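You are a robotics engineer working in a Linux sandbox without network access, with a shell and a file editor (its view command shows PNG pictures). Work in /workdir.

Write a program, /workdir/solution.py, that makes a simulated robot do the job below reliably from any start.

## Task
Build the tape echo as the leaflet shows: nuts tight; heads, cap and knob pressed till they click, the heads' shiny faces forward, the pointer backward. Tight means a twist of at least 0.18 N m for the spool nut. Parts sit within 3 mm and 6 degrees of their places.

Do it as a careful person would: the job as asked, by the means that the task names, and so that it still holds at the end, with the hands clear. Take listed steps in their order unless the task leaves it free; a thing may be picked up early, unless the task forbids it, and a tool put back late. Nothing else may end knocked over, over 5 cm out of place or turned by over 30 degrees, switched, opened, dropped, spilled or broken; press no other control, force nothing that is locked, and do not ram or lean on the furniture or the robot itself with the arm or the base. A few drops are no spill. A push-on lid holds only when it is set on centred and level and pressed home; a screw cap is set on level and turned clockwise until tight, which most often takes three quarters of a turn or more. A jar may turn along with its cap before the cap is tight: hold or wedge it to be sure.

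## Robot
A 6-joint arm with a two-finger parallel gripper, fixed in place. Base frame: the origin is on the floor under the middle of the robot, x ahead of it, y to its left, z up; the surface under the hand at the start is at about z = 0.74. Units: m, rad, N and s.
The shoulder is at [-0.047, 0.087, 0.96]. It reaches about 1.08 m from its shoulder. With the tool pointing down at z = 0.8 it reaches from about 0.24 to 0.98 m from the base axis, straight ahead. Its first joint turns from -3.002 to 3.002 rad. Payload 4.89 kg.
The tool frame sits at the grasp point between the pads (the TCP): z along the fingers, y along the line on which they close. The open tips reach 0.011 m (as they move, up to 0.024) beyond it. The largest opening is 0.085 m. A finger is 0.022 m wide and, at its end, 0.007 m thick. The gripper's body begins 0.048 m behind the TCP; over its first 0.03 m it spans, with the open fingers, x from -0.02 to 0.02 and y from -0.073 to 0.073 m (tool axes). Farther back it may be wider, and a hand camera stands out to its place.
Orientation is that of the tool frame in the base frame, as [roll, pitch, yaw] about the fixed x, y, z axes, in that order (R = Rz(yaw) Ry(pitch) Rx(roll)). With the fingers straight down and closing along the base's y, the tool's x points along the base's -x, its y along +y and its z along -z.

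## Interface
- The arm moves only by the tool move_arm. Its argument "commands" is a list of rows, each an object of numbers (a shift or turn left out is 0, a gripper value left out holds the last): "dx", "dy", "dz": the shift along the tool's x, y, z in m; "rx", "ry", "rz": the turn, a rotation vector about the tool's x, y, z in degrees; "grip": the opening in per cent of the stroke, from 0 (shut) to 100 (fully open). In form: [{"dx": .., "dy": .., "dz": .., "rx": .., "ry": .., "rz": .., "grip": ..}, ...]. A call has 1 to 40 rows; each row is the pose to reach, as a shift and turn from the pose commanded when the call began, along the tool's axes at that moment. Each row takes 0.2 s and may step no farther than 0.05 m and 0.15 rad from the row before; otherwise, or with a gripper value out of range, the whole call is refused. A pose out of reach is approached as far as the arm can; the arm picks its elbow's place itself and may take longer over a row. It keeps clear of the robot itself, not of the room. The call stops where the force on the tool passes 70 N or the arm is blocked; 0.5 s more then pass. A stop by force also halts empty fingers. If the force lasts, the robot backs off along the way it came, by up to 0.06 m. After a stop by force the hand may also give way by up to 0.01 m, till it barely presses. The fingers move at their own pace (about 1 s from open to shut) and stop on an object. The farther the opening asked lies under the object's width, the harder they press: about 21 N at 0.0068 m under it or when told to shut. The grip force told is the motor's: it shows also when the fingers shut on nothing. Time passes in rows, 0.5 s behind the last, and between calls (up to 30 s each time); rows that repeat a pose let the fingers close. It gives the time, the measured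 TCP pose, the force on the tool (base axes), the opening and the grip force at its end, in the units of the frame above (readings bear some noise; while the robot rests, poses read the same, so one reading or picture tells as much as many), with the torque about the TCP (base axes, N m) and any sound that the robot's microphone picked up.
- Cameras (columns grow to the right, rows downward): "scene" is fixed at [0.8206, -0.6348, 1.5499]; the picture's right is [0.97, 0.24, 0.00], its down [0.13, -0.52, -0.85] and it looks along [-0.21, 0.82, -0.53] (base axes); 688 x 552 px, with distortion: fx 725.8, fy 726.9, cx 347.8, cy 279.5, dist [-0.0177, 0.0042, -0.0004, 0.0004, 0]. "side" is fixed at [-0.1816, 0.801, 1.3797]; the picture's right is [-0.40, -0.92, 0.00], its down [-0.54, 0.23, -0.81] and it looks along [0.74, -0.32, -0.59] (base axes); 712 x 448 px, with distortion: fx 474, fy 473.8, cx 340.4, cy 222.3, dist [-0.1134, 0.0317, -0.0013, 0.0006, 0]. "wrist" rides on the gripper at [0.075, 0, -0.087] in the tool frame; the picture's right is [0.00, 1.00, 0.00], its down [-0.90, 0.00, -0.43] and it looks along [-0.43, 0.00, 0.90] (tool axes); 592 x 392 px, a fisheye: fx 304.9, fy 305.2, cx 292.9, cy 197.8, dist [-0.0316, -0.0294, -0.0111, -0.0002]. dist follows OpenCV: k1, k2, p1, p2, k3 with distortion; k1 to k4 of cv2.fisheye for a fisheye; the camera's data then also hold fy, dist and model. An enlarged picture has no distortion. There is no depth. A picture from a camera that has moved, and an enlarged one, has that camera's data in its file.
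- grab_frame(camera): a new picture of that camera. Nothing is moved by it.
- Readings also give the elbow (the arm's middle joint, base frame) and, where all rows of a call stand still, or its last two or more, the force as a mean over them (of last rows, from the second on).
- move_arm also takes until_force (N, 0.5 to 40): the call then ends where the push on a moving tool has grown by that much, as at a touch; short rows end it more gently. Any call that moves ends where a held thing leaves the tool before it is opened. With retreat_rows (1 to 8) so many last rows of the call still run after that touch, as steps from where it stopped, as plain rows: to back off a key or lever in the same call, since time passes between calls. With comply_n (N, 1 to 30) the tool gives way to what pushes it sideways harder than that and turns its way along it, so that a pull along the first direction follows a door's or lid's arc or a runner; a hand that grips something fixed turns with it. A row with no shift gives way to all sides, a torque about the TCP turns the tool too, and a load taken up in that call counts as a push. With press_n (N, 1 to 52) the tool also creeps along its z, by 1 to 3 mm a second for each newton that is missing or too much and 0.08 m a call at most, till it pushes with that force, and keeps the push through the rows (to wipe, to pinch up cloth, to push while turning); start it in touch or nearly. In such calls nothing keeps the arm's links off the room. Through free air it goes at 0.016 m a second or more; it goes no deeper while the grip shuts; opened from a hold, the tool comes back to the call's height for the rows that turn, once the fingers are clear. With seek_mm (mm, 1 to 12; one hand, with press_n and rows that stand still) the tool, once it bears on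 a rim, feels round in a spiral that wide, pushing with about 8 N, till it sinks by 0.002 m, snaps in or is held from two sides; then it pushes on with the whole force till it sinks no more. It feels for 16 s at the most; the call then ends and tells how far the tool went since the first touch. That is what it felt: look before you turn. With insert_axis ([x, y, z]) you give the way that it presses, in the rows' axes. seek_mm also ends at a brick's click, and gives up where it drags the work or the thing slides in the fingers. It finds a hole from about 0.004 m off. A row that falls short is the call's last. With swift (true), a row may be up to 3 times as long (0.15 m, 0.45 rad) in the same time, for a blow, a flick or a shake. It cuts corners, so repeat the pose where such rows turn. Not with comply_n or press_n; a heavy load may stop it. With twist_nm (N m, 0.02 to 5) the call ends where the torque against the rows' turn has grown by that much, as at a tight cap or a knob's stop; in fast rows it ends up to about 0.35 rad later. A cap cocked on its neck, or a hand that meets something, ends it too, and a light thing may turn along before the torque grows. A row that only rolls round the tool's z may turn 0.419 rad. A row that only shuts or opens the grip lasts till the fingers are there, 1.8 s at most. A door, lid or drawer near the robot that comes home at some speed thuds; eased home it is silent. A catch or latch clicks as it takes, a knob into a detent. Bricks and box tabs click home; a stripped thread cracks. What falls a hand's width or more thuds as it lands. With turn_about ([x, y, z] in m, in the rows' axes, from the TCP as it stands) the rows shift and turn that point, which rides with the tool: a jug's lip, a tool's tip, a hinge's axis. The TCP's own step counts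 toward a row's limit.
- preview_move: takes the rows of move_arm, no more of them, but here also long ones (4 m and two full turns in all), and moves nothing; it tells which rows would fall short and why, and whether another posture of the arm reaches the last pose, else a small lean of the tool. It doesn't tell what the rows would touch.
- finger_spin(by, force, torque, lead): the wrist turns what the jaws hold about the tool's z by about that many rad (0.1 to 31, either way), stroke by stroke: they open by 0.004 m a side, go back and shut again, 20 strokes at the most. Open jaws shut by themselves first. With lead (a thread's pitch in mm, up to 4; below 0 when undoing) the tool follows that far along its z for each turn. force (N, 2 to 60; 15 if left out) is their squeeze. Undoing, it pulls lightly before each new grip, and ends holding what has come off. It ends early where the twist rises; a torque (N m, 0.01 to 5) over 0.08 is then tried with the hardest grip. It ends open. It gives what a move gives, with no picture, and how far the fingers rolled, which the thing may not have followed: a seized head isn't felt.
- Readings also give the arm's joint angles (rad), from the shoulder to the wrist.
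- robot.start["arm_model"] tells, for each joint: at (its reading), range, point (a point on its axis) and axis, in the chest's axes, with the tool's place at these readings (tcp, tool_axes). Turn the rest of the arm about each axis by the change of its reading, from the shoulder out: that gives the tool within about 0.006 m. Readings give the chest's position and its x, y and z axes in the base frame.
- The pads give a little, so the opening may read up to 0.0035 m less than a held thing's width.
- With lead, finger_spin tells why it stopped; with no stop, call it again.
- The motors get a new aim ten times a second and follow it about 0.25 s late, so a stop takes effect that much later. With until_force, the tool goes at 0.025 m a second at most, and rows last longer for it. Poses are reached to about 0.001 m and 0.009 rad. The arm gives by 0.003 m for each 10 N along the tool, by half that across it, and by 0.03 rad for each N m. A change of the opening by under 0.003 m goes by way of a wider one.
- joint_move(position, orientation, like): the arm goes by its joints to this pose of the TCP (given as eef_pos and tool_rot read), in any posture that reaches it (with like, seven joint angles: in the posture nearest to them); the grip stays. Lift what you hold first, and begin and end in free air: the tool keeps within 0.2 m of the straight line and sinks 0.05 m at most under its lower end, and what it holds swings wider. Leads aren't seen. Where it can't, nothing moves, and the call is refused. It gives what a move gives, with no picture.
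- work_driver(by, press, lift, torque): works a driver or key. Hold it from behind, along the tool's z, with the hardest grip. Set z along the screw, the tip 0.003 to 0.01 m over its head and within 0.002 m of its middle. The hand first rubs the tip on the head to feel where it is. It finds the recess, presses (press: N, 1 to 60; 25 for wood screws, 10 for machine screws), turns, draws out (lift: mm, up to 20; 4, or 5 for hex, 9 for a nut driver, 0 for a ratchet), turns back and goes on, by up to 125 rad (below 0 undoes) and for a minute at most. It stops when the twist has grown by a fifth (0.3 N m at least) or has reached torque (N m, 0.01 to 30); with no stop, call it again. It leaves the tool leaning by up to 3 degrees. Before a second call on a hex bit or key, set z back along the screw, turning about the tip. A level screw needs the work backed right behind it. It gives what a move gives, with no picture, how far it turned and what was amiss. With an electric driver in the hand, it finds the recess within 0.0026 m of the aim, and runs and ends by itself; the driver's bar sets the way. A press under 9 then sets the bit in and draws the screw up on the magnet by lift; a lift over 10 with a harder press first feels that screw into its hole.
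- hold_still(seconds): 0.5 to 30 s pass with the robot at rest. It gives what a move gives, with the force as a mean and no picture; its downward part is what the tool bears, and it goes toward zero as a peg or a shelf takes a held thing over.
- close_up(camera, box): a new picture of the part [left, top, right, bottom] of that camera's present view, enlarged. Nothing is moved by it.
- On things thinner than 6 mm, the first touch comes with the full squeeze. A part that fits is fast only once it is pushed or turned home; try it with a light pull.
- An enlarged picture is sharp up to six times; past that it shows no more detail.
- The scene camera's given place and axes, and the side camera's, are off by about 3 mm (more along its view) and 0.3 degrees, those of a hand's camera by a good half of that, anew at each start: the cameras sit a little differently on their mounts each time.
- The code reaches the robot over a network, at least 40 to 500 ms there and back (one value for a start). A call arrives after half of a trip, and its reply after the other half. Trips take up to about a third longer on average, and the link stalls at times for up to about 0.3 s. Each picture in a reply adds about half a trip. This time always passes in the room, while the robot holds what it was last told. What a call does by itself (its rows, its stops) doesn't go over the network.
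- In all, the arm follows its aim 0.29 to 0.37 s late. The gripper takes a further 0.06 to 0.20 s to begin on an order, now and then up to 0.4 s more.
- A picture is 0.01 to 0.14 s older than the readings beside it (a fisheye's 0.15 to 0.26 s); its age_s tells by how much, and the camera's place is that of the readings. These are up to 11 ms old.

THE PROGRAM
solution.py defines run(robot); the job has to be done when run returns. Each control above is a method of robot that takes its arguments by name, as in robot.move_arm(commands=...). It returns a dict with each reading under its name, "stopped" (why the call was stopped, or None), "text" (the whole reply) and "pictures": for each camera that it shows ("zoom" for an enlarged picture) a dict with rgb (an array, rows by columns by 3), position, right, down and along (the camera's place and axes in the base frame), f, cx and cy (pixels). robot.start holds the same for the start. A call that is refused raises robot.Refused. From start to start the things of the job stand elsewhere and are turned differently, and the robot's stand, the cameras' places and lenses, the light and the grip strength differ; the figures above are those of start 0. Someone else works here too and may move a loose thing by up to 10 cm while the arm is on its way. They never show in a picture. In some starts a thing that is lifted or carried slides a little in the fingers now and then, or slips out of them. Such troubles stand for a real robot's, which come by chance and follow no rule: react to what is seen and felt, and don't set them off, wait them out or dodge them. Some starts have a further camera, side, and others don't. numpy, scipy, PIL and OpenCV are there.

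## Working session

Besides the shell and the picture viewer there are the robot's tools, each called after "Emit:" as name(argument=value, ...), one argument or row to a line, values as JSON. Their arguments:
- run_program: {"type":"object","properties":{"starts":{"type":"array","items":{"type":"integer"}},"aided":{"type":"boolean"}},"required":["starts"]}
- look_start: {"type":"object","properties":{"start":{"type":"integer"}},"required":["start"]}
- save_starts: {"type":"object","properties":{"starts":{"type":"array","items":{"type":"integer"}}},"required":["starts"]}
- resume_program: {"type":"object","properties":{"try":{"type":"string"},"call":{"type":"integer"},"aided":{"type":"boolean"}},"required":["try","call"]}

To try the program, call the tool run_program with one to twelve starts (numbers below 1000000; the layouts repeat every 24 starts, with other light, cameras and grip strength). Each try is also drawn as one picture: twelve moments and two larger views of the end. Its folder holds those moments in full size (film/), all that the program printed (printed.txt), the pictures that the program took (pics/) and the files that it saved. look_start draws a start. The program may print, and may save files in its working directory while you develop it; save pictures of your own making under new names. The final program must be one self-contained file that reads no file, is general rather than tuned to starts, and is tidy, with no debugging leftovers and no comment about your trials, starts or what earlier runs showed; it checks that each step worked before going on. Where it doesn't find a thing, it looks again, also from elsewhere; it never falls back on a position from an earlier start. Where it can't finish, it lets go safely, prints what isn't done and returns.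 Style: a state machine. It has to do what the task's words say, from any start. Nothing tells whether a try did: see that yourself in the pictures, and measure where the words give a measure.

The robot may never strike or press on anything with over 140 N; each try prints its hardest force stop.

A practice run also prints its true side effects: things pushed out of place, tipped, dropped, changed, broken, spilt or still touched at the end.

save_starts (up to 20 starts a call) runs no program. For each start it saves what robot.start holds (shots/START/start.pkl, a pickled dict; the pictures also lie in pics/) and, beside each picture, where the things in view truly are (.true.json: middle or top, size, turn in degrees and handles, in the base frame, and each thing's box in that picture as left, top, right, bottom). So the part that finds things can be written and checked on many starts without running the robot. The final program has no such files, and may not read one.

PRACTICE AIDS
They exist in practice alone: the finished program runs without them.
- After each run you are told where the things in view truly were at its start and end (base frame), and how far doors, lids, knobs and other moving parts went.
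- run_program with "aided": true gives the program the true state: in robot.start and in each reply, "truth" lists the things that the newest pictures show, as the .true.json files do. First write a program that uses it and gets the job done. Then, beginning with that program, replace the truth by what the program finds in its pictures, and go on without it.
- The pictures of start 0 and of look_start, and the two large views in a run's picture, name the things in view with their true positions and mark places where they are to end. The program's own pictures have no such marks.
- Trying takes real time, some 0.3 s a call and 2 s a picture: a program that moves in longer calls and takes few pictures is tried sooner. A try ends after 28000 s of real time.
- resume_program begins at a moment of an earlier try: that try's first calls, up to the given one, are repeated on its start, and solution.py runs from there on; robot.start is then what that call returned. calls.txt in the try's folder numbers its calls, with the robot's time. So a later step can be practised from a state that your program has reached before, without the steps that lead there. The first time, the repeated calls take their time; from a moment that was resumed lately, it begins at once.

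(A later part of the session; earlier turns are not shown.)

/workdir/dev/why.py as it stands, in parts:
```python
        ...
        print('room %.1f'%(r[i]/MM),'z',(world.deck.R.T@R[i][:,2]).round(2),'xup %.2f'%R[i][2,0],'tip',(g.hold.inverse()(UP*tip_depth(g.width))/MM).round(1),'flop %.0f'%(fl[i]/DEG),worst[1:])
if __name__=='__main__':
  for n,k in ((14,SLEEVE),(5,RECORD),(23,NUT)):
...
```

Emit:
run_program(
  starts=[14,8,7,6],
  aided=true,
)

```text
start 14: the program ran to its end; ended at 605 s after 286 calls; force stops 0; side effects: none; picture: runs/019_start14/film.png
truly, at the start (base frame, m): head cover middle [0.448, 0.629, 0.761], turned 60.0 degrees; guide roller middle [0.639, 0.371, 0.748], turned 87.0 degrees; guide roller middle [1.007, 0.147, 0.748], turned 166.0 degrees; guide roller middle [0.837, 0.231, 0.76], turned -74.0 degrees; capstan sleeve middle [1.078, 0.229, 0.749], turned -148.0 degrees; pinch roller middle [0.958, 0.066, 0.748], turned -81.0 degrees; full spool middle [0.622, 0.574, 0.758], turned 160.0 degrees; empty spool middle [0.899, 0.313, 0.758], turned -24.0 degrees; erase head middle [0.625, 0.757, 0.75], turned -38.0 degrees; record head middle [0.623, 0.326, 0.75], turned 31.0 degrees; play head middle [0.554, 0.61, 0.762], turned 2.0 degrees; roller cap middle [0.731, 0.259, 0.747], turned -76.0 degrees; spool nut middle [0.554, 0.718, 0.758], turned -19.0 degrees; spool nut middle [0.931, 0.136, 0.758], turned -106.0 degrees; speed knob middle [0.844, 0.171, 0.755], turned 47.0 degrees
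truly, at the end (base frame, m): head cover middle [0.449, 0.629, 0.761], turned 60.0 degrees; guide roller middle [0.639, 0.371, 0.748], turned 87.0 degrees; guide roller middle [1.007, 0.147, 0.748], turned 166.0 degrees; guide roller middle [0.837, 0.23, 0.76], turned -74.0 degrees; capstan sleeve middle [1.078, 0.229, 0.749], turned -148.0 degrees; pinch roller middle [0.958, 0.066, 0.748], turned -81.0 degrees; full spool middle [0.724, 0.522, 0.814], turned 145.0 degrees; empty spool middle [0.834, 0.412, 0.814], turned -19.0 degrees; erase head middle [0.625, 0.757, 0.75], turned -38.0 degrees; record head middle [0.623, 0.326, 0.75], turned 31.0 degrees; play head middle [0.555, 0.609, 0.762], turned 2.0 degrees; roller cap middle [0.731, 0.259, 0.747], turned -76.0 degrees; spool nut middle [0.723, 0.522, 0.827], turned -50.0 degrees; spool nut middle [0.834, 0.412, 0.827], turned -128.0 degrees; speed knob middle [0.844, 0.171, 0.755], turned 47.0 degrees; tape echo deck middle [0.746, 0.435, 0.793], turned -45.0 degrees
truly, parts that move: sliding door slides from 0 (shut) to 970 (open) mm: 970 at the start, 970 to 970 on the way, 970 at the end
FIND_DECK SURVEY . ins pic car ins SCREW che . ins pic car ins SCREW che REVIEW real 1042 s

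start 8: the program ran to its end; ended at 718 s after 323 calls; force stops 0; side effects: none; picture: runs/019_start8/film.png
truly, at the start (base frame, m): head cover middle [0.487, 0.781, 0.761], turned 38.0 degrees; guide roller middle [0.809, 0.13, 0.75], turned -33.0 degrees; guide roller middle [0.843, 0.382, 0.76], turned 33.0 degrees; guide roller middle [0.779, 0.105, 0.748], turned -29.0 degrees; capstan sleeve middle [0.851, 0.304, 0.761], turned 32.0 degrees; pinch roller middle [0.607, 0.312, 0.748], turned 9.0 degrees; full spool middle [0.548, 0.647, 0.758], turned -45.0 degrees; empty spool middle [0.548, 0.249, 0.746], turned 43.0 degrees; erase head middle [0.482, 0.623, 0.762], turned 78.0 degrees; record head middle [0.302, 0.614, 0.75], turned 123.0 degrees; play head middle [0.383, 0.674, 0.762], turned -174.0 degrees; roller cap middle [0.945, 0.341, 0.747], turned -112.0 degrees; spool nut middle [0.515, 0.598, 0.758], turned 151.0 degrees; spool nut middle [0.911, 0.367, 0.746], turned -42.0 degrees; speed knob middle [0.827, 0.24, 0.761], turned 166.0 degrees; tape echo deck middle [0.64, 0.47, 0.793], turned -45.0 degrees
truly, at the end (base frame, m): head cover middle [0.487, 0.781, 0.761], turned 38.0 degrees; guide roller middle [0.809, 0.13, 0.75], turned -33.0 degrees; guide roller middle [0.848, 0.381, 0.76], turned 39.0 degrees; guide roller middle [0.779, 0.105, 0.748], turned -29.0 degrees; capstan sleeve middle [0.852, 0.304, 0.761], turned 31.0 degrees; pinch roller middle [0.607, 0.312, 0.748], turned 9.0 degrees; full spool middle [0.618, 0.558, 0.814], turned -49.0 degrees; empty spool middle [0.728, 0.448, 0.814], turned 8.0 degrees; erase head middle [0.482, 0.623, 0.762], turned 78.0 degrees; record head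 middle [0.302, 0.614, 0.75], turned 123.0 degrees; play head middle [0.383, 0.674, 0.762], turned -174.0 degrees; roller cap middle [0.945, 0.341, 0.747], turned -112.0 degrees; spool nut middle [0.618, 0.558, 0.827], turned 119.0 degrees; spool nut middle [0.728, 0.448, 0.827], turned -37.0 degrees; speed knob middle [0.827, 0.24, 0.761], turned 166.0 degrees; tape echo deck middle [0.64, 0.47, 0.793], turned -45.0 degrees
truly, parts that move: sliding door slides from 0 (shut) to 970 (open) mm: 970 at the start, 970 to 970 on the way, 970 at the end
FIND_DECK SURVEY . ins pic car RECOVER ins pic ins ins pic car ins SCREW che . ins ins pic SET_DOWN ins pic car ins SCREW che REVIEW real 1188 s

start 7: the program ran to its end; ended at 640 s after 286 calls; force stops 0; side effects: none; picture: runs/019_start7/film.png
truly, at the start (base frame, m): head cover middle [0.622, 0.41, 0.766], turned -45.0 degrees; guide roller middle [0.927, -0.093, 0.748], turned 175.0 degrees; guide roller middle [0.97, -0.023, 0.76], turned 140.0 degrees; guide roller middle [0.842, -0.005, 0.748], turned 125.0 degrees; capstan sleeve middle [0.87, -0.041, 0.749], turned 159.0 degrees; pinch roller middle [1.059, -0.099, 0.748], turned 51.0 degrees; full spool middle [0.636, 0.529, 0.758], turned 74.0 degrees; empty spool middle [0.705, 0.029, 0.746], turned 38.0 degrees; erase head middle [0.757, 0.403, 0.762], turned 80.0 degrees; record head middle [0.745, 0.509, 0.75], turned 120.0 degrees; play head middle [0.704, 0.113, 0.75], turned -9.0 degrees; roller cap middle [0.912, 0.001, 0.759], turned 111.0 degrees; spool nut middle [0.537, 0.426, 0.758], turned -143.0 degrees; spool nut middle [0.923, 0.054, 0.758], turned -110.0 degrees; speed knob middle [1.01, -0.158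, 0.749], turned -173.0 degrees
truly, at the end (base frame, m): head cover middle [0.622, 0.41, 0.766], turned -45.0 degrees; guide roller middle [0.927, -0.093, 0.748], turned 175.0 degrees; guide roller middle [0.97, -0.023, 0.76], turned 140.0 degrees; guide roller middle [0.842, -0.005, 0.748], turned 125.0 degrees; capstan sleeve middle [0.87, -0.041, 0.749], turned 159.0 degrees; pinch roller middle [1.059, -0.099, 0.748], turned 51.0 degrees; full spool middle [0.795, 0.311, 0.814], turned 65.0 degrees; empty spool middle [0.905, 0.2, 0.814], turned -8.0 degrees; erase head middle [0.757, 0.403, 0.762], turned 80.0 degrees; record head middle [0.745, 0.509, 0.75], turned 120.0 degrees; play head middle [0.704, 0.113, 0.75], turned -9.0 degrees; roller cap middle [0.912, 0.001, 0.759], turned 111.0 degrees; spool nut middle [0.904, 0.2, 0.827], turned 113.0 degrees; spool nut middle [0.794, 0.311, 0.827], turned -135.0 degrees; speed knob middle [1.01, -0.158, 0.749], turned -173.0 degrees; tape echo deck middle [0.817, 0.223, 0.793], turned -45.0 degrees
truly, parts that move: sliding door slides from 0 (shut) to 970 (open) mm: 970 at the start, 970 to 970 on the way, 970 at the end
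FIND_DECK SURVEY . ins pic car ins SCREW che . ins ins pic car ins SCREW che REVIEW real 1063 s

start 6: the program ran to its end; ended at 558 s after 286 calls; force stops 0; side effects: none; picture: runs/019_start6/film.png
truly, at the start (base frame, m): head cover middle [0.545, 0.84, 0.761], turned 93.0 degrees; guide roller middle [0.832, 0.252, 0.76], turned -66.0 degrees; guide roller middle [0.986, 0.361, 0.748], turned 29.0 degrees; guide roller middle [0.77, 0.231, 0.75], turned 137.0 degrees; capstan sleeve middle [0.87, 0.272, 0.761], turned 90.0 degrees; pinch roller middle [0.602, 0.34, 0.748], turned 9.0 degrees; full spool middle [0.583, 0.682, 0.758], turned -45.0 degrees; empty spool middle [0.968, 0.228, 0.746], turned -82.0 degrees; erase head middle [0.354, 0.594, 0.75], turned 69.0 degrees; record head middle [0.424, 0.762, 0.762], turned 13.0 degrees; play head middle [0.389, 0.625, 0.75], turned -133.0 degrees; roller cap middle [0.6, 0.411, 0.747], turned -166.0 degrees; spool nut middle [0.392, 0.694, 0.758], turned 63.0 degrees; spool nut middle [0.639, 0.282, 0.746], turned 123.0 degrees; speed knob middle [0.92, 0.149, 0.749], turned -15.0 degrees
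truly, at the end (base frame, m): head cover middle [0.545, 0.84, 0.76], turned 93.0 degrees; guide roller middle [0.832, 0.252, 0.76], turned -66.0 degrees; guide roller middle [0.986, 0.361, 0.748], turned 29.0 degrees; guide roller middle [0.77, 0.231, 0.75], turned 137.0 degrees; capstan sleeve middle [0.87, 0.272, 0.761], turned 90.0 degrees; pinch roller middle [0.602, 0.34, 0.748], turned 9.0 degrees; full spool middle [0.652, 0.593, 0.814], turned -50.0 degrees; empty spool middle [0.763, 0.482, 0.814], turned -97.0 degrees; erase head middle [0.354, 0.594, 0.75], turned 69.0 degrees; record head middle [0.424, 0.762, 0.762], turned 13.0 degrees; play head middle [0.389, 0.625, 0.75], turned -133.0 degrees; roller cap middle [0.6, 0.411, 0.747], turned -166.0 degrees; spool nut middle [0.762, 0.482, 0.827], turned 14.0 degrees; spool nut middle [0.652, 0.593, 0.827], turned 105.0 degrees; speed knob middle [0.92, 0.149, 0.749], turned -15.0 degrees; tape echo deck middle [0.675, 0.505, 0.793], turned -45.0 degrees
truly, parts that move: sliding door slides from 0 (shut) to 970 (open) mm: 970 at the start, 970 to 970 on the way, 970 at the end
FIND_DECK SURVEY . ins pic car ins SCREW che . ins pic car ins SCREW che REVIEW real 949 s
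```

```bash
cd /workdir; for s in 14 8 7 6; do echo "=== $s"; grep -B2 "^NUT" runs/019_start$s/log.txt | grep -v "^--" | awk '/^NUT/{print $0, "  ||", prev} {prev=$0}' | sed -e 's/move_ comma=//' -e 's/-> \[[^]]*\]//' -e 's/the torque grew.*//' -e 's/heard//' | cut -c1-210; done
```

```text
=== 14
NUT 1 start turned 0 stop q6 0.47 g 19.6     ||     226.2 15 twist=0.12  F [1.6, 0.4, -0.6] Tz -0.08 gap 24.8 g 19.6 q6 0.47 stopped in row 11: 
NUT 1 twist 0.10 turned -1.0 stop q6 -1.49 g 19.2     ||     232.1 39 twist=0.1  F [-0.5, -0.2, -0.5] Tz -0.14 gap 24.9 g 19.2 q6 -1.49 stopped in row 2: 
NUT 1 twist 0.14 turned -1.0 stop q6 -1.49 g 20.0     ||     237.4 39 twist=0.14  F [0.4, 0.1, -0.5] Tz -0.13 gap 24.7 g 20.0 q6 -1.49 stopped in row 3: 
NUT 1 twist 0.17 turned 2.0 stop q6 -1.43 g 20.0     ||     243.2 39 twist=0.17  F [0.3, 0.3, 0.2] Tz -0.13 gap 24.8 g 20.0 q6 -1.43 stopped in row 4: 
NUT 1 twist 0.20 turned 5.0 stop q6 -1.37 g 19.7     ||     249.7 39 twist=0.2  F [-0.3, -0.3, 0.7] Tz -0.14 gap 24.7 g 19.7 q6 -1.37 stopped in row 6: 
NUT 1 twist 0.23 turned 7.0 stop q6 -1.32 g 19.2     ||     256.2 39 twist=0.23  F [-1.0, 0.9, 0.7] Tz -0.16 gap 25.0 g 19.2 q6 -1.32 stopped in row 7: 
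NUT 1 twist 0.26 turned 10.0 stop q6 -1.27 g 19.5     ||     263.5 39 twist=0.26  F [-0.1, 0.2, -0.7] Tz -0.12 gap 24.5 g 19.5 q6 -1.27 stopped in row 9: 
NUT 1 twist 0.30 turned 13.0 stop q6 -1.20 g 19.6     ||     271.8 39 twist=0.3  F [0.5, -0.4, 0.4] Tz -0.07 gap 24.7 g 19.6 q6 -1.20 stopped in row 11: 
NUT 1 twist 0.35 turned 15.0 - q6 -0.36 g 20.0     ||     286.2 39 twist=0.35  F [1.6, -0.5, 0.0] Tz 0.18 gap 25.3 g 20.0 q6 -0.36 
NUT 1 medium turned 16.0 - q6 1.00 g 19.6     ||     300.7 40  F [-1.1, -3.4, 0.4] Tz 0.1 gap 26.3 g 19.6 q6 1.00 
NUT 1 fast turned 17.0 - q6 2.90 g 19.8     ||     311.1 15  F [2.3, -0.8, 0.0] Tz 0.21 gap 26.0 g 19.8 q6 2.90 
NUT 1 fast turned 19.0 - q6 2.90 g 19.7     ||     321.7 15  F [0.9, 0.1, 0.9] Tz 0.18 gap 26.3 g 19.7 q6 2.90 
NUT 1 spin 0.30 turned 19.0 - q6 0.50 g 0.1     ||     335.6 finge by=2.0 force=40 torqu=0.3 lead=0.1  F [0.21, -0.26, 0.06] Tz -0.01 gap 39.3 g 0.1 q6 0.50 fingers rolled: 2.007 | strokes: 2
NUT 2 start turned 0 stop q6 0.36 g 19.7     ||     495.9 15 twist=0.12  F [0.5, -0.2, 0.2] Tz -0.12 gap 24.5 g 19.7 q6 0.36 stopped in row 11: 
NUT 2 spin 0.19 turned 14.0 stop q6 -1.31 g 0.0     ||     513.3 finge by=2.0 force=40 torqu=0.19 lead=0.1  F [0.09, 0.2, 0.26] Tz -0.03 gap 38.3 g 0.0 q6 -1.31 fingers rolled: 0.14 | strokes: 2 | stopped: the 
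NUT 2 spin 0.22 turned 15.0 stop q6 -1.25 g 0.2     ||     529.5 finge by=2.0 force=40 torqu=0.22 lead=0.1  F [0.09, 0.13, 0.15] Tz -0.01 gap 39.3 g 0.2 q6 -1.25 fingers rolled: 0.14 | strokes: 2 | stopped: the
NUT 2 fast turned 17.0 - q6 2.90 g 20.1     ||     538.1 15  F [-0.4, 0.9, 1.1] Tz 0.14 gap 25.8 g 20.1 q6 2.89 
NUT 2 fast turned 19.0 - q6 2.90 g 19.5     ||     549.0 15  F [-1.8, -1.8, 0.5] Tz 0.14 gap 26.1 g 19.5 q6 2.89 
NUT 2 fast turned 20.0 - q6 2.90 g 19.9     ||     560.0 15  F [0.7, 0.3, 0.9] Tz 0.12 gap 26.3 g 19.9 q6 2.89 
NUT 2 twist 0.18 turned 20.0 stop q6 -1.19 g 19.7     ||     569.7 39 twist=0.18  F [-0.4, -0.8, -0.6] Tz -0.13 gap 25.1 g 19.7 q6 -1.19 stopped in row 13: 
NUT 2 twist 0.21 turned 20.0 stop q6 -1.18 g 19.3     ||     578.1 39 twist=0.21  F [-0.5, 0.1, 1.0] Tz -0.13 gap 24.9 g 19.3 q6 -1.18 stopped in row 13: 
NUT 2 twist 0.24 turned 20.0 stop q6 -1.17 g 19.9     ||     586.2 39 twist=0.24  F [-0.1, -0.2, 0.5] Tz -0.11 gap 24.8 g 19.9 q6 -1.17 stopped in row 13: 
NUT 2 twist 0.30 turned 20.0 stop q6 -1.15 g 19.7     ||     594.5 39 twist=0.3  F [0.6, 0.3, -0.1] Tz -0.05 gap 25.0 g 19.7 q6 -1.15 stopped in row 13: 
=== 8
NUT 1 start turned 0 stop q6 0.73 g 21.9     ||     260.7 15 twist=0.12  F [0.5, 0.3, 0.6] Tz -0.06 gap 24.9 g 21.9 q6 0.73 stopped in row 12: 
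NUT 1 twist 0.10 turned 0.0 stop q6 -1.49 g 21.8     ||     267.2 39 twist=0.1  F [-0.2, 0.4, -0.4] Tz -0.13 gap 25.7 g 21.8 q6 -1.49 stopped in row 3: 
NUT 1 twist 0.14 turned 0.0 stop q6 -1.49 g 21.9     ||     273.3 39 twist=0.14  F [0.3, 0.1, -0.4] Tz -0.13 gap 26.1 g 21.9 q6 -1.49 stopped in row 3: 
NUT 1 twist 0.17 turned 3.0 stop q6 -1.11 g 22.1     ||     282.0 39 twist=0.17  F [-0.3, 0.0, -0.6] Tz -0.13 gap 24.7 g 22.1 q6 -1.11 stopped in row 15: 
NUT 1 twist 0.20 turned 6.0 stop q6 -1.03 g 21.7     ||     291.8 39 twist=0.2  F [0.1, 0.3, -0.2] Tz -0.06 gap 24.7 g 21.7 q6 -1.03 stopped in row 17: 
NUT 1 twist 0.23 turned 11.0 stop q6 -0.94 g 22.2     ||     302.0 39 twist=0.23  F [-0.1, -0.6, -0.3] Tz -0.01 gap 24.8 g 22.2 q6 -0.94 stopped in row 20: 
NUT 1 twist 0.26 turned 14.0 - q6 -0.35 g 21.8     ||     316.7 39 twist=0.26  F [-1.3, 0.7, 0.0] Tz -0.04 gap 25.0 g 21.8 q6 -0.35 
NUT 1 twist 0.30 turned 16.0 - q6 -0.35 g 22.1     ||     331.8 39 twist=0.3  F [-0.2, 0.3, 0.6] Tz 0.03 gap 24.9 g 22.1 q6 -0.35 
NUT 1 medium turned 17.0 - q6 1.00 g 21.7     ||     346.1 40  F [0.5, 0.2, 0.5] Tz 0.06 gap 24.8 g 21.7 q6 0.99 
NUT 1 fast turned 17.0 - q6 2.90 g 22.2     ||     356.0 15  F [0.1, -0.4, 0.1] Tz 0.1 gap 24.7 g 22.2 q6 2.89 
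NUT 1 fast turned 18.0 - q6 2.90 g 21.9     ||     367.0 15  F [-0.4, 0.3, -0.4] Tz 0.04 gap 24.7 g 21.9 q6 2.90 
NUT 1 spin 0.30 turned 19.0 - q6 0.58 g 0.0     ||     390.3 finge by=2.0 force=40 torqu=0.3 lead=0.1  F [0.05, -0.23, -0.26] Tz 0.02 gap 38.0 g 0.0 q6 0.58 fingers rolled: 2.007 | strokes: 3
NUT 2 start turned 0 stop q6 0.78 g 21.7     ||     612.7 15 twist=0.12  F [-0.3, -1.4, 0.0] Tz -0.11 gap 24.6 g 21.7 q6 0.78 stopped in row 12: 
NUT 2 spin 0.19 turned 14.0 stop q6 -0.92 g 0.0     ||     633.3 finge by=2.0 force=40 torqu=0.19 lead=0.1  F [-0.02, 0.23, 0.01] Tz -0.04 gap 39.2 g 0.0 q6 -0.92 fingers rolled: 1.047 | strokes: 2 | stopped: t
NUT 2 spin 0.22 turned 14.0 stop q6 -1.46 g 0.0     ||     649.4 finge by=2.0 force=40 torqu=0.22 lead=0.1  F [0.02, -0.01, 0.06] Tz 0.01 gap 38.3 g 0.0 q6 -1.46 fingers rolled: 0.0 | strokes: 2 | stopped: the 
NUT 2 fast turned 17.0 - q6 2.90 g 22.0     ||     658.2 15  F [-0.3, -0.3, 0.9] Tz 0.09 gap 24.8 g 22.0 q6 2.90 
NUT 2 fast turned 18.0 - q6 2.90 g 21.3     ||     669.1 15  F [0.0, 0.1, -0.7] Tz 0.06 gap 24.7 g 21.3 q6 2.90 
NUT 2 fast turned 18.0 - q6 2.90 g 21.4     ||     680.7 15  F [0.3, 0.3, 0.2] Tz 0.0 gap 24.6 g 21.4 q6 2.90 
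NUT 2 twist 0.18 turned 18.0 stop q6 -1.44 g 21.9     ||     689.0 39 twist=0.18  F [-0.5, 0.9, 0.9] Tz -0.11 gap 24.9 g 21.9 q6 -1.44 stopped in row 4: 
NUT 2 twist 0.21 turned 18.0 stop q6 -1.43 g 21.7     ||     695.0 39 twist=0.21  F [-0.1, 0.4, 0.2] Tz -0.1 gap 24.8 g 21.7 q6 -1.43 stopped in row 5: 
NUT 2 twist 0.24 turned 19.0 stop q6 -1.42 g 21.6     ||     701.0 39 twist=0.24  F [-0.1, -0.5, 0.1] Tz -0.04 gap 24.9 g 21.6 q6 -1.42 stopped in row 4: 
NUT 2 twist 0.30 turned 19.0 stop q6 -1.40 g 21.6     ||     707.0 39 twist=0.3  F [0.3, 1.5, -1.3] Tz 0.02 gap 25.3 g 21.6 q6 -1.40 stopped in row 5: 
=== 7
NUT 1 start turned 0 stop q6 0.25 g 26.6     ||     234.0 15 twist=0.12  F [-0.7, 0.7, 0.5] Tz -0.12 gap 24.8 g 26.6 q6 0.25 stopped in row 10: 
NUT 1 twist 0.10 turned 1.0 stop q6 -1.50 g 26.8     ||     240.9 39 twist=0.1  F [-0.1, 0.5, 0.6] Tz -0.04 gap 25.2 g 26.8 q6 -1.50 stopped in row 2: 
NUT 1 twist 0.14 turned 6.0 stop q6 -1.42 g 27.0     ||     247.6 39 twist=0.14  F [-0.4, 0.6, 1.3] Tz -0.06 gap 25.1 g 27.0 q6 -1.42 stopped in row 4: 
NUT 1 twist 0.17 turned 9.0 stop q6 -1.47 g 26.7     ||     253.3 39 twist=0.17  F [-0.5, -0.1, -0.2] Tz -0.14 gap 24.9 g 26.7 q6 -1.47 stopped in row 3: 
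NUT 1 twist 0.20 turned 9.0 stop q6 -1.47 g 26.8     ||     259.7 39 twist=0.2  F [0.7, 0.3, 1.6] Tz -0.21 gap 24.7 g 26.8 q6 -1.47 stopped in row 3: 
NUT 1 twist 0.23 turned 10.0 stop q6 -1.45 g 27.2     ||     266.1 39 twist=0.23  F [-0.5, -0.3, -0.2] Tz -0.16 gap 24.7 g 27.2 q6 -1.45 stopped in row 3: 
NUT 1 twist 0.26 turned 12.0 stop q6 -1.41 g 26.8     ||     272.4 39 twist=0.26  F [1.2, -0.2, -0.1] Tz -0.07 gap 24.9 g 26.8 q6 -1.41 stopped in row 4: 
NUT 1 twist 0.30 turned 15.0 stop q6 -1.35 g 26.5     ||     279.6 39 twist=0.3  F [-1.4, 0.9, 0.6] Tz -0.08 gap 25.0 g 26.5 q6 -1.35 stopped in row 6: 
NUT 1 twist 0.35 turned 18.0 stop q6 -1.27 g 26.9     ||     287.6 39 twist=0.35  F [0.4, 0.5, 0.0] Tz -0.08 gap 24.7 g 26.9 q6 -1.27 stopped in row 9: 
NUT 1 medium turned 23.0 - q6 1.00 g 26.4     ||     301.6 40  F [0.6, -3.1, 0.1] Tz 0.2 gap 25.8 g 26.4 q6 0.99 
NUT 1 fast turned 25.0 - q6 2.90 g 26.8     ||     311.7 15  F [2.6, -0.9, -0.2] Tz 0.18 gap 25.9 g 26.8 q6 2.89 
NUT 1 fast turned 26.0 - q6 2.90 g 25.9     ||     323.0 15  F [0.0, -0.9, -0.2] Tz 0.18 gap 25.8 g 25.9 q6 2.89 
NUT 1 spin 0.30 turned 26.0 stop q6 -1.13 g 0.1     ||     342.5 finge by=2.0 force=40 torqu=0.3 lead=0.1  F [-0.2, 0.0, 0.25] Tz 0.0 gap 39.3 g 0.1 q6 -1.13 fingers rolled: 0.349 | strokes: 2 | stopped: the tw
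NUT 2 start turned 0 stop q6 0.16 g 26.5     ||     531.7 15 twist=0.12  F [-0.3, 0.3, 0.4] Tz -0.13 gap 24.9 g 26.5 q6 0.16 stopped in row 10: 
NUT 2 spin 0.19 turned 14.0 stop q6 -1.32 g 0.0     ||     548.7 finge by=2.0 force=40 torqu=0.19 lead=0.1  F [0.09, 0.04, -0.09] Tz 0.0 gap 39.9 g 0.0 q6 -1.32 fingers rolled: 0.0 | strokes: 2 | stopped: the t
NUT 2 spin 0.22 turned 19.0 stop q6 -1.42 g 0.1     ||     564.6 finge by=2.0 force=40 torqu=0.22 lead=0.1  F [-0.03, -0.16, -0.1] Tz 0.0 gap 37.9 g 0.1 q6 -1.42 fingers rolled: 0.017 | strokes: 2 | stopped: th
NUT 2 fast turned 25.0 - q6 2.90 g 27.2     ||     573.9 15  F [0.0, 0.6, 0.2] Tz 0.13 gap 25.6 g 27.2 q6 2.90 
NUT 2 fast turned 26.0 - q6 2.90 g 26.5     ||     584.9 15  F [-0.3, 0.9, 0.4] Tz 0.11 gap 26.1 g 26.5 q6 2.90 
NUT 2 fast turned 26.0 - q6 2.90 g 27.3     ||     596.0 15  F [-0.9, -0.4, 0.4] Tz 0.15 gap 26.0 g 27.3 q6 2.90 
NUT 2 twist 0.18 turned 26.0 stop q6 -1.26 g 27.3     ||     605.5 39 twist=0.18  F [-0.9, -0.2, -0.4] Tz -0.18 gap 24.4 g 27.3 q6 -1.26 stopped in row 10: 
NUT 2 twist 0.21 turned 26.0 stop q6 -1.26 g 26.7     ||     613.4 39 twist=0.21  F [1.3, -0.3, -0.2] Tz -0.17 gap 24.5 g 26.7 q6 -1.26 stopped in row 10: 
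NUT 2 twist 0.24 turned 26.0 stop q6 -1.25 g 27.0     ||     621.2 39 twist=0.24  F [-0.5, -0.6, 0.1] Tz -0.18 gap 25.0 g 27.0 q6 -1.25 stopped in row 10: 
NUT 2 twist 0.30 turned 26.0 stop q6 -1.23 g 27.4     ||     629.3 39 twist=0.3  F [0.0, 1.1, 0.9] Tz -0.09 gap 24.8 g 27.4 q6 -1.23 stopped in row 10: 
=== 6
NUT 1 start turned 0 stop q6 0.20 g 43.3     ||     217.1 15 twist=0.12  F [-1.9, 1.2, 0.3] Tz -0.21 gap 24.6 g 43.3 q6 0.20 stopped in row 10: 
NUT 1 twist 0.10 turned 1.0 stop q6 -1.49 g 43.6     ||     222.9 39 twist=0.1  F [0.3, -0.2, 0.3] Tz -0.18 gap 25.6 g 43.6 q6 -1.49 stopped in row 2: 
NUT 1 twist 0.14 turned 2.0 stop q6 -1.50 g 43.1     ||     228.0 39 twist=0.14  F [0.2, 0.3, 0.3] Tz -0.12 gap 25.6 g 43.1 q6 -1.50 stopped in row 2: 
NUT 1 twist 0.17 turned 3.0 stop q6 -1.51 g 44.2     ||     232.7 39 twist=0.17  F [0.8, 0.1, 0.4] Tz -0.08 gap 25.4 g 44.2 q6 -1.51 stopped in row 2: 
NUT 1 twist 0.20 turned 5.0 stop q6 -1.50 g 43.4     ||     237.7 39 twist=0.2  F [0.1, 0.2, 0.9] Tz -0.07 gap 25.1 g 43.4 q6 -1.50 stopped in row 2: 
NUT 1 twist 0.23 turned 8.0 stop q6 -1.50 g 43.8     ||     242.8 39 twist=0.23  F [-0.5, -0.3, -0.4] Tz -0.05 gap 25.3 g 43.8 q6 -1.50 stopped in row 3: 
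NUT 1 twist 0.26 turned 10.0 stop q6 -1.50 g 43.8     ||     247.5 39 twist=0.26  F [0.4, -0.1, 0.2] Tz -0.04 gap 25.0 g 43.8 q6 -1.50 stopped in row 3: 
NUT 1 twist 0.30 turned 11.0 stop q6 -1.49 g 43.7     ||     252.4 39 twist=0.3  F [-0.5, -1.4, 1.1] Tz -0.19 gap 24.8 g 43.7 q6 -1.49 stopped in row 3: 
NUT 1 twist 0.35 turned 12.0 stop q6 -1.49 g 43.4     ||     258.1 39 twist=0.35  F [-0.6, 0.2, 1.4] Tz -0.16 gap 24.8 g 43.4 q6 -1.49 stopped in row 3: 
NUT 1 medium turned 26.0 - q6 1.00 g 43.6     ||     271.3 40  F [-1.0, -0.4, 0.2] Tz 0.24 gap 25.8 g 43.6 q6 0.99 
NUT 1 fast turned 28.0 - q6 2.88 g 44.3     ||     280.5 15  F [-0.7, -1.3, 0.2] Tz 0.29 gap 25.9 g 44.3 q6 2.88 
NUT 1 fast turned 28.0 - q6 2.89 g 43.7     ||     290.9 15  F [-0.8, 1.3, 0.5] Tz 0.26 gap 26.0 g 43.7 q6 2.89 
NUT 1 spin 0.30 turned 28.0 stop q6 -1.19 g 0.0     ||     309.7 finge by=2.0 force=40 torqu=0.3 lead=0.1  F [0.06, -0.18, 0.0] Tz 0.01 gap 38.7 g 0.0 q6 -1.19 fingers rolled: 0.279 | strokes: 2 | stopped: the 
NUT 2 start turned 0 stop q6 0.15 g 43.6     ||     463.8 15 twist=0.12  F [-1.7, 0.7, 0.9] Tz -0.08 gap 24.7 g 43.6 q6 0.15 stopped in row 10: 
NUT 2 spin 0.19 turned 13.0 stop q6 -1.34 g 0.0     ||     480.1 finge by=2.0 force=40 torqu=0.19 lead=0.1  F [-0.04, -0.14, -0.12] Tz 0.01 gap 38.5 g 0.0 q6 -1.34 fingers rolled: 0.0 | strokes: 2 | stopped: th
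NUT 2 spin 0.22 turned 17.0 stop q6 -1.46 g 0.1     ||     496.0 finge by=2.0 force=40 torqu=0.22 lead=0.1  F [0.16, 0.22, 0.15] Tz -0.02 gap 37.5 g 0.1 q6 -1.46 fingers rolled: 0.0 | strokes: 2 | stopped: the 
NUT 2 fast turned 38.0 - q6 2.89 g 43.6     ||     504.5 15  F [0.2, 0.2, 0.6] Tz 0.46 gap 25.5 g 43.6 q6 2.89 
NUT 2 fast turned 39.0 - q6 2.88 g 43.3     ||     515.0 15  F [0.6, -0.2, -0.1] Tz 0.47 gap 25.6 g 43.3 q6 2.88 
NUT 2 fast turned 40.0 - q6 2.90 g 43.4     ||     525.5 15  F [0.7, 0.3, 0.4] Tz 0.46 gap 25.5 g 43.4 q6 2.89 
NUT 2 twist 0.18 turned 40.0 stop q6 -1.49 g 44.0     ||     532.3 39 twist=0.18  F [0.1, 0.7, 0.4] Tz -0.19 gap 25.8 g 44.0 q6 -1.49 stopped in row 2: 
NUT 2 twist 0.21 turned 40.0 stop q6 -1.50 g 43.6     ||     537.6 39 twist=0.21  F [-0.4, 0.7, -0.7] Tz -0.16 gap 25.6 g 43.6 q6 -1.50 stopped in row 2: 
NUT 2 twist 0.24 turned 40.0 stop q6 -1.51 g 44.0     ||     542.7 39 twist=0.24  F [-0.1, -0.2, 0.3] Tz -0.09 gap 25.6 g 44.0 q6 -1.51 stopped in row 2: 
NUT 2 twist 0.30 turned 40.0 stop q6 -1.50 g 43.5     ||     547.8 39 twist=0.3  F [0.1, -0.1, 0.4] Tz -0.18 gap 25.6 g 43.5 q6 -1.50 stopped in row 3: 
```

```bash
cd /workdir; awk '/^INSPECT spool nut/{p=1} /^SCREW/{p=0} p' runs/019_start8/log.txt | sed -e 's/move_ comma=/m/' | cut -c1-230 | head -150
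```

```text
INSPECT spool nut [real 181 s, robot 118 s]
    122.3 m8 -> [-181.3, 14.5, 67.9] F [0.0, -0.04, 0.09] Tz 0.01 gap 85.4 g 0.1 q6 -0.32 
    picture 26
   recognise spool nut sc 0.75 w 0.479 at [-178.2, 3.0, -44.0] tilt 0.0 yaw 44.4 | err [1.4, -0.3, -0.2] true tilt 0 yaw -164
    picture 27
   found spool nut sc 0.35 w 0.219 at [-305.4, 159.0, -49.0] tilt 90.0 yaw -147.4 | err [21.2, 200.0, -5.3] true tilt 0 yaw -164
PICK spool nut [real 186 s, robot 122 s]
   grasp direct True tool tilt 0 tip [0.0, -0.0, 3.5] width 26.0 open 38.0 goal [-178.2, 3.0, -23.0]
    130.0 m11 -> [-178.2, 2.6, 27.8] F [0.07, -0.07, -0.07] Tz 0.03 gap 38.3 g 0.1 q6 -1.19 
    picture 28
   fresh spool nut sc 0.80 w 0.507 at [-177.9, 2.6, -44.0] tilt 0.0 yaw 45.0 | err [1.4, -0.8, -0.2] true tilt 0 yaw -164
    133.9 m13 until=7 -> [-177.9, 2.8, -22.5] F [0.1, 0.2, -0.3] Tz 0.03 gap 38.3 g 0.1 q6 -1.18 
    135.4 m1 -> [-177.9, 2.8, -22.3] F [-0.15, -0.27, 0.36] Tz -0.01 gap 24.7 g 21.5 q6 -1.18 
    137.5 m6 -> [-178.1, 2.6, 27.9] F [0.0, -0.2, -0.9] Tz -0.03 gap 0.1 g 17.3 q6 -1.18 
CARRY spool nut [real 199 s, robot 138 s]
    138.5 m12 -> [-178.1, 2.6, 27.0] F [0.0, 0.2, -1.2] Tz -0.01 gap 0.1 g 17.7 q6 -1.18 stopped in row 1: the held thing left the tool; the commanded pose is now the measured one
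RECOVER spool nut [real 201 s, robot 138 s]
    139.8 m2 -> [-178.1, 2.5, 27.9] F [0.04, -0.09, 0.09] Tz 0.0 gap 0.1 g 18.0 q6 -1.18 
CHOOSE spool nut [real 201 s, robot 140 s]
INSPECT spool nut [real 201 s, robot 140 s]
    144.9 m16 -> [-241.0, 55.1, 26.9] F [0.09, 0.2, -0.22] Tz 0.01 gap 84.6 g 0.2 q6 -2.83 
    picture 29
   recognise spool nut sc 0.56 w 0.330 at [-217.5, 142.4, -49.0] tilt 90.0 yaw 173.8 | err [62.8, 36.3, -5.3] true tilt 0 yaw -169
   recognise spool nut sc 0.54 w 0.309 at [-217.3, 129.1, -49.0] tilt 90.0 yaw 175.9 | err [53.6, 26.7, -5.3] true tilt 0 yaw -169
    147.2 m4 -> [-241.0, 55.1, 26.9] F [-0.04, 0.03, 0.04] Tz 0.02 gap 84.6 g 0.1 q6 -2.83 
    picture 30
   recognise spool nut sc 0.59 w 0.348 at [-217.6, 141.6, -49.0] tilt 90.0 yaw 174.1 | err [62.2, 35.7, -5.3] true tilt 0 yaw -169
   recognise spool nut sc 0.56 w 0.320 at [-217.3, 129.1, -49.0] tilt 90.0 yaw 176.5 | err [53.6, 26.7, -5.3] true tilt 0 yaw -169
    picture 31
   found spool nut sc 0.56 w 0.334 at [-236.4, 73.8, -44.0] tilt 0.0 yaw 44.8 | err [1.1, 0.9, -0.3] true tilt 0 yaw -169
   found spool nut sc 0.51 w 0.301 at [-218.3, 204.6, -49.0] tilt 90.0 yaw 174.9 | err [106.1, 80.9, -5.3] true tilt 0 yaw -169
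PICK spool nut [real 212 s, robot 147 s]
INSPECT spool nut [real 213 s, robot 147 s]
    picture 32
   found spool nut sc 0.55 w 0.321 at [-218.3, 204.5, -49.0] tilt 90.0 yaw 174.2 | err [106.1, 80.9, -5.3] true tilt 0 yaw -169
CHOOSE spool nut [real 215 s, robot 147 s]
INSPECT spool nut [real 215 s, robot 147 s]
    155.2 m22 -> [-239.6, 85.7, 66.9] F [-0.26, 0.01, 0.03] Tz 0.0 gap 84.6 g 0.0 q6 -0.24 
    picture 33
   recognise spool nut sc 0.74 w 0.472 at [-236.1, 73.3, -44.0] tilt 0.0 yaw 44.7 | err [0.9, 0.4, -0.2] true tilt 0 yaw -169
    picture 34
PICK spool nut [real 223 s, robot 155 s]
   grasp direct True tool tilt 0 tip [0.0, -0.0, 3.5] width 26.0 open 38.0 goal [-236.1, 73.3, -23.0]
    161.1 m7 -> [-236.4, 73.4, 27.9] F [0.05, 0.01, -0.23] Tz 0.0 gap 37.8 g 0.1 q6 -0.05 
    picture 35
   fresh spool nut sc 0.83 w 0.527 at [-236.1, 73.2, -44.0] tilt 0.0 yaw 44.5 | err [0.8, 0.4, -0.2] true tilt 0 yaw -169
    165.0 m13 until=7 -> [-236.5, 73.8, -22.0] F [0.0, -0.1, 0.8] Tz 0.0 gap 37.8 g 0.2 q6 -0.05 
    166.5 m1 -> [-236.5, 73.8, -21.8] F [-0.25, -0.12, 0.35] Tz 0.03 gap 25.7 g 21.4 q6 -0.05 
    168.6 m6 -> [-236.7, 73.3, 27.9] F [0.4, 1.0, -1.1] Tz 0.01 gap 25.7 g 22.3 q6 -0.05 
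CARRY spool nut [real 239 s, robot 169 s]
    172.2 m13 -> [-78.4, 47.5, 72.3] F [0.09, 0.09, -0.31] Tz 0.03 gap 25.7 g 22.1 q6 -0.17 
    picture 36
   in_hand spool nut sc 0.80 w 0.494 at [-78.5, 47.3, 50.3] tilt 0.2 yaw 39.9 | err [0.4, 0.8, 0.1] true tilt 1 yaw -173
     change [-0.5, -0.0, -0.0] [-0.1, 0.0, 0.0]
INSERT spool nut [real 248 s, robot 172 s]
    175.7 m2 until=7 -> [-77.7, 46.6, 64.8] F [1.4, 0.3, -0.1] Tz -0.01 gap 25.7 g 21.4 q6 -0.17 
    176.7 m1 -> [-77.9, 46.8, 63.8] F [0.7, 0.3, 0.0] Tz 0.03 gap 25.7 g 22.6 q6 -0.17 
    177.8 m1 -> [-78.4, 45.4, 63.6] F [-0.1, 0.3, -1.2] Tz -0.02 gap 25.7 g 22.8 q6 -0.17 
    178.9 m1 -> [-77.5, 46.0, 64.4] F [-0.2, -0.8, -0.2] Tz -0.03 gap 25.7 g 21.2 q6 -0.17 
    181.8 m11 until=8 -> [-78.4, 46.5, 53.4] F [0.2, 0.5, 0.4] Tz 0.01 gap 25.7 g 21.9 q6 -0.17 stopped in row 11: the force on the tool changed by as much as was asked; the commanded pose now lies on the r
    183.3 m1 -> [-78.1, 45.7, 53.2] F [-0.04, 0.23, -0.3] Tz 0.01 gap 33.4 g 0.1 q6 -0.17 
INSPECT spool nut [real 764 s, robot 441 s]
    446.9 m19 -> [-224.9, 128.6, 60.2] F [0.12, 0.36, -0.37] Tz 0.0 gap 85.3 g 0.0 q6 0.55 
    picture 44
   recognise spool nut sc 0.33 w 0.200 at [-221.4, 139.7, -49.0] tilt 90.0 yaw 155.1 | err [-34.8, 167.1, -74.3] true tilt 0 yaw 164
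   recognise spool nut sc 0.31 w 0.186 at [-224.5, 126.9, -49.0] tilt 90.0 yaw 149.0 | err [-46.0, 160.2, -74.3] true tilt 0 yaw 164
    455.0 m32 -> [-295.4, 121.4, 26.7] F [0.32, 0.06, 0.07] Tz 0.01 gap 85.3 g 0.0 q6 -1.63 
    picture 45
   recognise spool nut sc 0.26 w 0.160 at [-222.6, 137.1, -49.0] tilt 90.0 yaw 171.4 | err [-37.6, 166.1, -74.3] true tilt 0 yaw 164
   recognise spool nut sc 0.23 w 0.138 at [-219.4, 138.3, -49.0] tilt 90.0 yaw 161.0 | err [-34.4, 164.7, -74.3] true tilt 0 yaw 164
    457.6 m4 -> [-295.4, 121.4, 26.7] F [0.05, 0.05, -0.16] Tz 0.04 gap 85.3 g 0.0 q6 -1.63 
    picture 46
   recognise spool nut sc 0.28 w 0.175 at [-222.9, 136.8, -49.0] tilt 90.0 yaw 176.0 | err [-37.9, 166.0, -74.3] true tilt 0 yaw 164
   recognise spool nut sc 0.25 w 0.147 at [-219.4, 136.2, -49.0] tilt 90.0 yaw 151.7 | err [-35.9, 163.3, -74.3] true tilt 0 yaw 164
    picture 47
   found spool nut sc 0.34 w 0.207 at [-223.4, 136.5, -49.0] tilt 90.0 yaw 5.0 | err [-38.5, 166.3, -74.3] true tilt 0 yaw 164
CHOOSE spool nut [real 783 s, robot 458 s]
INSPECT spool nut [real 783 s, robot 458 s]
    467.8 m35 -> [264.9, 102.4, 53.7] F [0.59, 0.09, -0.03] Tz 0.02 gap 85.3 g 0.1 q6 -0.54 
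    picture 48
   recognise spool nut sc 0.42 w 0.255 at [265.3, 118.7, -56.0] tilt 0.0 yaw 44.0 | err [1.5, -0.0, -0.3] true tilt 0 yaw 3
   recognise spool nut sc 0.42 w 0.254 at [265.4, 118.2, -55.7] tilt 1.2 yaw 44.5 | err [1.2, -0.3, 0.0] true tilt 0 yaw 3
    471.7 m9 -> [256.6, 125.2, 54.1] F [-0.55, -0.18, 0.05] Tz 0.01 gap 85.3 g 0.1 q6 -1.36 
    picture 49
   recognise spool nut sc 0.62 w 0.379 at [265.4, 118.1, -55.8] tilt 1.6 yaw 44.6 | err [1.2, -0.4, -0.0] true tilt 0 yaw 3
   recognise spool nut sc 0.61 w 0.378 at [265.4, 118.4, -56.0] tilt 0.0 yaw 44.0 | err [1.4, -0.2, -0.2] true tilt 0 yaw 3
    picture 50
   found spool nut sc 0.39 w 0.246 at [202.9, 82.7, -44.0] tilt 0.0 yaw 45.3 | err [-68.2, 18.6, 11.7] true tilt 0 yaw 3
PICK spool nut [real 799 s, robot 472 s]
   grasp direct False tool tilt 18 tip [6.3, 7.5, 8.2] width 26.0 open 38.0 goal [265.1, 120.6, -31.5]
    480.4 m10 -> [265.7, 103.9, 16.9] F [0.1, -0.11, 0.1] Tz 0.01 gap 37.5 g 0.0 q6 -0.64 
    picture 51
   fresh spool nut sc 0.25 w 0.153 at [265.2, 118.2, -55.8] tilt 1.5 yaw 47.2 | err [1.1, -0.2, -0.0] true tilt 0 yaw 3
    482.0 m1 -> [266.4, 104.5, 15.6] F [-1.2, 0.7, 0.4] Tz -0.01 gap 37.5 g 0.1 q6 -0.64 
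    485.5 m13 until=7 -> [265.1, 120.9, -32.0] F [0.5, 0.1, -0.2] Tz 0.0 gap 37.5 g 0.1 q6 -0.63 
    487.0 m1 -> [265.1, 120.8, -32.1] F [-0.17, 0.06, -0.06] Tz -0.01 gap 25.8 g 22.3 q6 -0.63 
    489.1 m6 -> [265.4, 120.6, 18.2] F [0.9, -0.3, -0.1] Tz 0.01 gap 25.8 g 21.4 q6 -0.63 
SET_DOWN spool nut [real 815 s, robot 489 s]
    491.5 m7 -> [179.1, 62.1, 4.0] F [-0.7, -0.06, -0.15] Tz 0.01 gap 25.8 g 21.4 q6 -1.15 
    picture 52
   in_hand spool nut sc 0.45 w 0.276 at [180.4, 60.0, -20.0] tilt 0.2 yaw 74.7 | err [-0.1, -0.7, -0.3] true tilt 2 yaw 33
     change [0.5, -0.0, -0.0] [-0.0, -0.0, 0.0]
    497.1 m14 until=5 -> [179.3, 62.0, -13.6] F [0.2, 0.5, 0.8] Tz 0.01 gap 25.8 g 21.8 q6 -1.15 stopped in row 13: the force on the tool changed by as much as was asked; the commanded pose now lies on the r
    498.6 m1 -> [179.3, 62.0, -13.7] F [-0.04, 0.21, 0.49] Tz -0.03 gap 37.8 g 0.1 q6 -1.15 
    500.5 m5 -> [188.3, 47.4, 32.7] F [0.1, -0.1, -0.4] Tz 0.04 gap 37.8 g 0.0 q6 -1.17 
INSPECT spool nut [real 834 s, robot 500 s]
    504.2 m10 -> [183.7, 70.7, 71.7] F [-0.19, 0.17, 0.35] Tz 0.03 gap 85.4 g 0.0 q6 -0.21 
    picture 53
   recognise spool nut sc 0.76 w 0.486 at [181.2, 60.8, -44.0] tilt 0.0 yaw 44.8 | err [1.0, -0.7, -0.2] true tilt 0 yaw 32
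   recognise spool nut sc 0.36 w 0.213 at [181.3, 61.9, -37.0] tilt 90.0 yaw 77.5 | err [1.9, -0.0, 6.7] true tilt 0 yaw 32
    picture 54
   found spool nut sc 0.43 w 0.274 at [211.3, 84.7, -44.0] tilt 0.0 yaw 45.5 | err [39.3, -5.0, -0.3] true tilt 0 yaw 32
PICK spool nut [real 841 s, robot 504 s]
   grasp direct True tool tilt 0 tip [0.0, -0.0, 3.5] width 26.0 open 38.0 goal [181.2, 60.7, -23.0]
    512.1 m10 -> [180.7, 60.4, 26.5] F [-0.11, -0.09, -0.13] Tz 0.02 gap 38.5 g 0.1 q6 0.49 
    picture 55
   fresh spool nut sc 0.81 w 0.517 at [180.9, 60.6, -44.0] tilt 0.0 yaw 44.7 | err [0.7, -0.6, -0.2] true tilt 0 yaw 32
    515.8 m12 until=7 -> [180.7, 60.1, -23.3] F [0.0, 0.3, 0.0] Tz -0.02 gap 38.5 g 0.1 q6 0.49 
    517.3 m1 -> [180.7, 60.1, -23.1] F [0.2, -0.04, 0.07] Tz 0.01 gap 24.8 g 22.0 q6 0.49 
    519.4 m6 -> [180.6, 60.2, 26.4] F [-0.3, 0.0, -0.1] Tz -0.01 gap 24.8 g 21.3 q6 0.49 
CARRY spool nut [real 855 s, robot 519 s]
    522.8 m12 -> [77.8, 44.9, 70.1] F [0.2, 0.13, -0.45] Tz -0.01 gap 24.8 g 22.0 q6 0.68 
    picture 56
   in_hand spool nut sc 0.75 w 0.444 at [78.6, 45.4, 49.4] tilt 0.2 yaw 40.0 | err [0.4, -0.3, 0.2] true tilt 0 yaw 31
     change [-0.4, 0.0, 0.0] [0.0, 0.1, -0.0]
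INSERT spool nut [real 862 s, robot 523 s]
    525.9 m2 until=7 -> [76.7, 44.3, 61.3] F [-0.1, 0.1, -0.5] Tz -0.02 gap 24.8 g 22.3 q6 0.68 
    526.9 m1 -> [77.4, 45.9, 63.5] F [-0.3, 0.1, -0.6] Tz -0.01 gap 24.8 g 21.9 q6 0.68 
    529.3 m11 until=8 -> [77.4, 45.5, 52.1] F [-0.3, 0.6, 1.0] Tz -0.02 gap 24.8 g 21.3 q6 0.68 stopped in row 8: the force on the tool changed by as much as was asked; the commanded pose now lies on the ro
    531.2 m1 -> [77.3, 46.0, 52.2] F [-0.04, 0.21, 0.06] Tz 0.01 gap 34.2 g 0.0 q6 0.68 
```

```bash
cd /workdir; grep -n "found" runs/019_start8/log.txt | head -12 | cut -c1-160; cat > dev/pics.py <<'E'
"""usage: pics.py RUN n n n ... -> /tmp/p.png"""
import pickle,cv2,numpy as np,sys
def load(run):
    f=open(f'/workdir/runs/{run}/log.pkl','rb'); L=[]
    try:
        while 1: L.append(pickle.load(f))
    except Exception: pass
    return L
if __name__=='__main__':
    L=load(sys.argv[1]); ims=[]
    for n in map(int,sys.argv[2:]):
        d=[d for d in L if d['what']=='pic' and d['n']==n][0]
        im=cv2.imdecode(d['pic']['rgb'],1)[...,::-1]; h,w=im.shape[:2]; s=480/max(h,w)
        im=cv2.resize(im,(int(w*s),int(h*s))); t=np.zeros((480,480,3),np.uint8); t[:im.shape[0],:im.shape[1]]=im
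        cv2.putText(t,str(n)+' '+d['state'],(5,18),0,0.55,(0,255,255),1); ims.append(t)
    while len(ims)%3: ims.append(0*ims[0])
    cv2.imwrite('/tmp/p.png',np.vstack([np.hstack(ims[i:i+3]) for i in range(0,len(ims),3)]))
E
python3 dev/pics.py 019_start8 28 29 31 44 50 54
```

```text
42:   found full spool sc 0.85 w 0.700 at [-190.0, 60.9, -43.5] tilt 0.0 yaw 44.2 | err [0.8, 0.1, 0.3] true tilt 0 yaw -0
43:   found empty spool sc 0.84 w 0.694 at [91.3, -221.4, -55.5] tilt 0.0 yaw 43.8 | err [1.3, -0.5, 0.2] true tilt 0 yaw 88
44:   found spool nut sc 0.82 w 0.507 at [265.2, 118.1, -56.0] tilt 0.0 yaw 45.1 | err [1.0, -0.3, -0.2] true tilt 0 yaw 3
45:   found spool nut sc 0.64 w 0.392 at [-178.3, 3.0, -44.0] tilt 0.0 yaw 45.4 | err [1.4, -0.2, -0.2] true tilt 0 yaw -164
52:   found spool nut sc 0.57 w 0.334 at [-220.2, 133.3, -49.0] tilt 90.0 yaw 13.1 | err [63.5, 121.7, -5.3] true tilt 0 yaw -164
87:   found spool nut sc 0.35 w 0.219 at [-305.4, 159.0, -49.0] tilt 90.0 yaw -147.4 | err [21.2, 200.0, -5.3] true tilt 0 yaw -164
111:   found spool nut sc 0.56 w 0.334 at [-236.4, 73.8, -44.0] tilt 0.0 yaw 44.8 | err [1.1, 0.9, -0.3] true tilt 0 yaw -169
112:   found spool nut sc 0.51 w 0.301 at [-218.3, 204.6, -49.0] tilt 90.0 yaw 174.9 | err [106.1, 80.9, -5.3] true tilt 0 yaw -169
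116:   found spool nut sc 0.55 w 0.321 at [-218.3, 204.5, -49.0] tilt 90.0 yaw 174.2 | err [106.1, 80.9, -5.3] true tilt 0 yaw -169
246:   found spool nut sc 0.39 w 0.229 at [109.2, -137.8, -49.0] tilt 90.0 yaw -9.8 | err [4.0, -262.8, -74.3] true tilt 0 yaw 164
288:   found spool nut sc 0.34 w 0.207 at [-223.4, 136.5, -49.0] tilt 90.0 yaw 5.0 | err [-38.5, 166.3, -74.3] true tilt 0 yaw 164
300:   found spool nut sc 0.39 w 0.246 at [202.9, 82.7, -44.0] tilt 0.0 yaw 45.3 | err [-68.2, 18.6, 11.7] true tilt 0 yaw 3
```

View /tmp/p.png

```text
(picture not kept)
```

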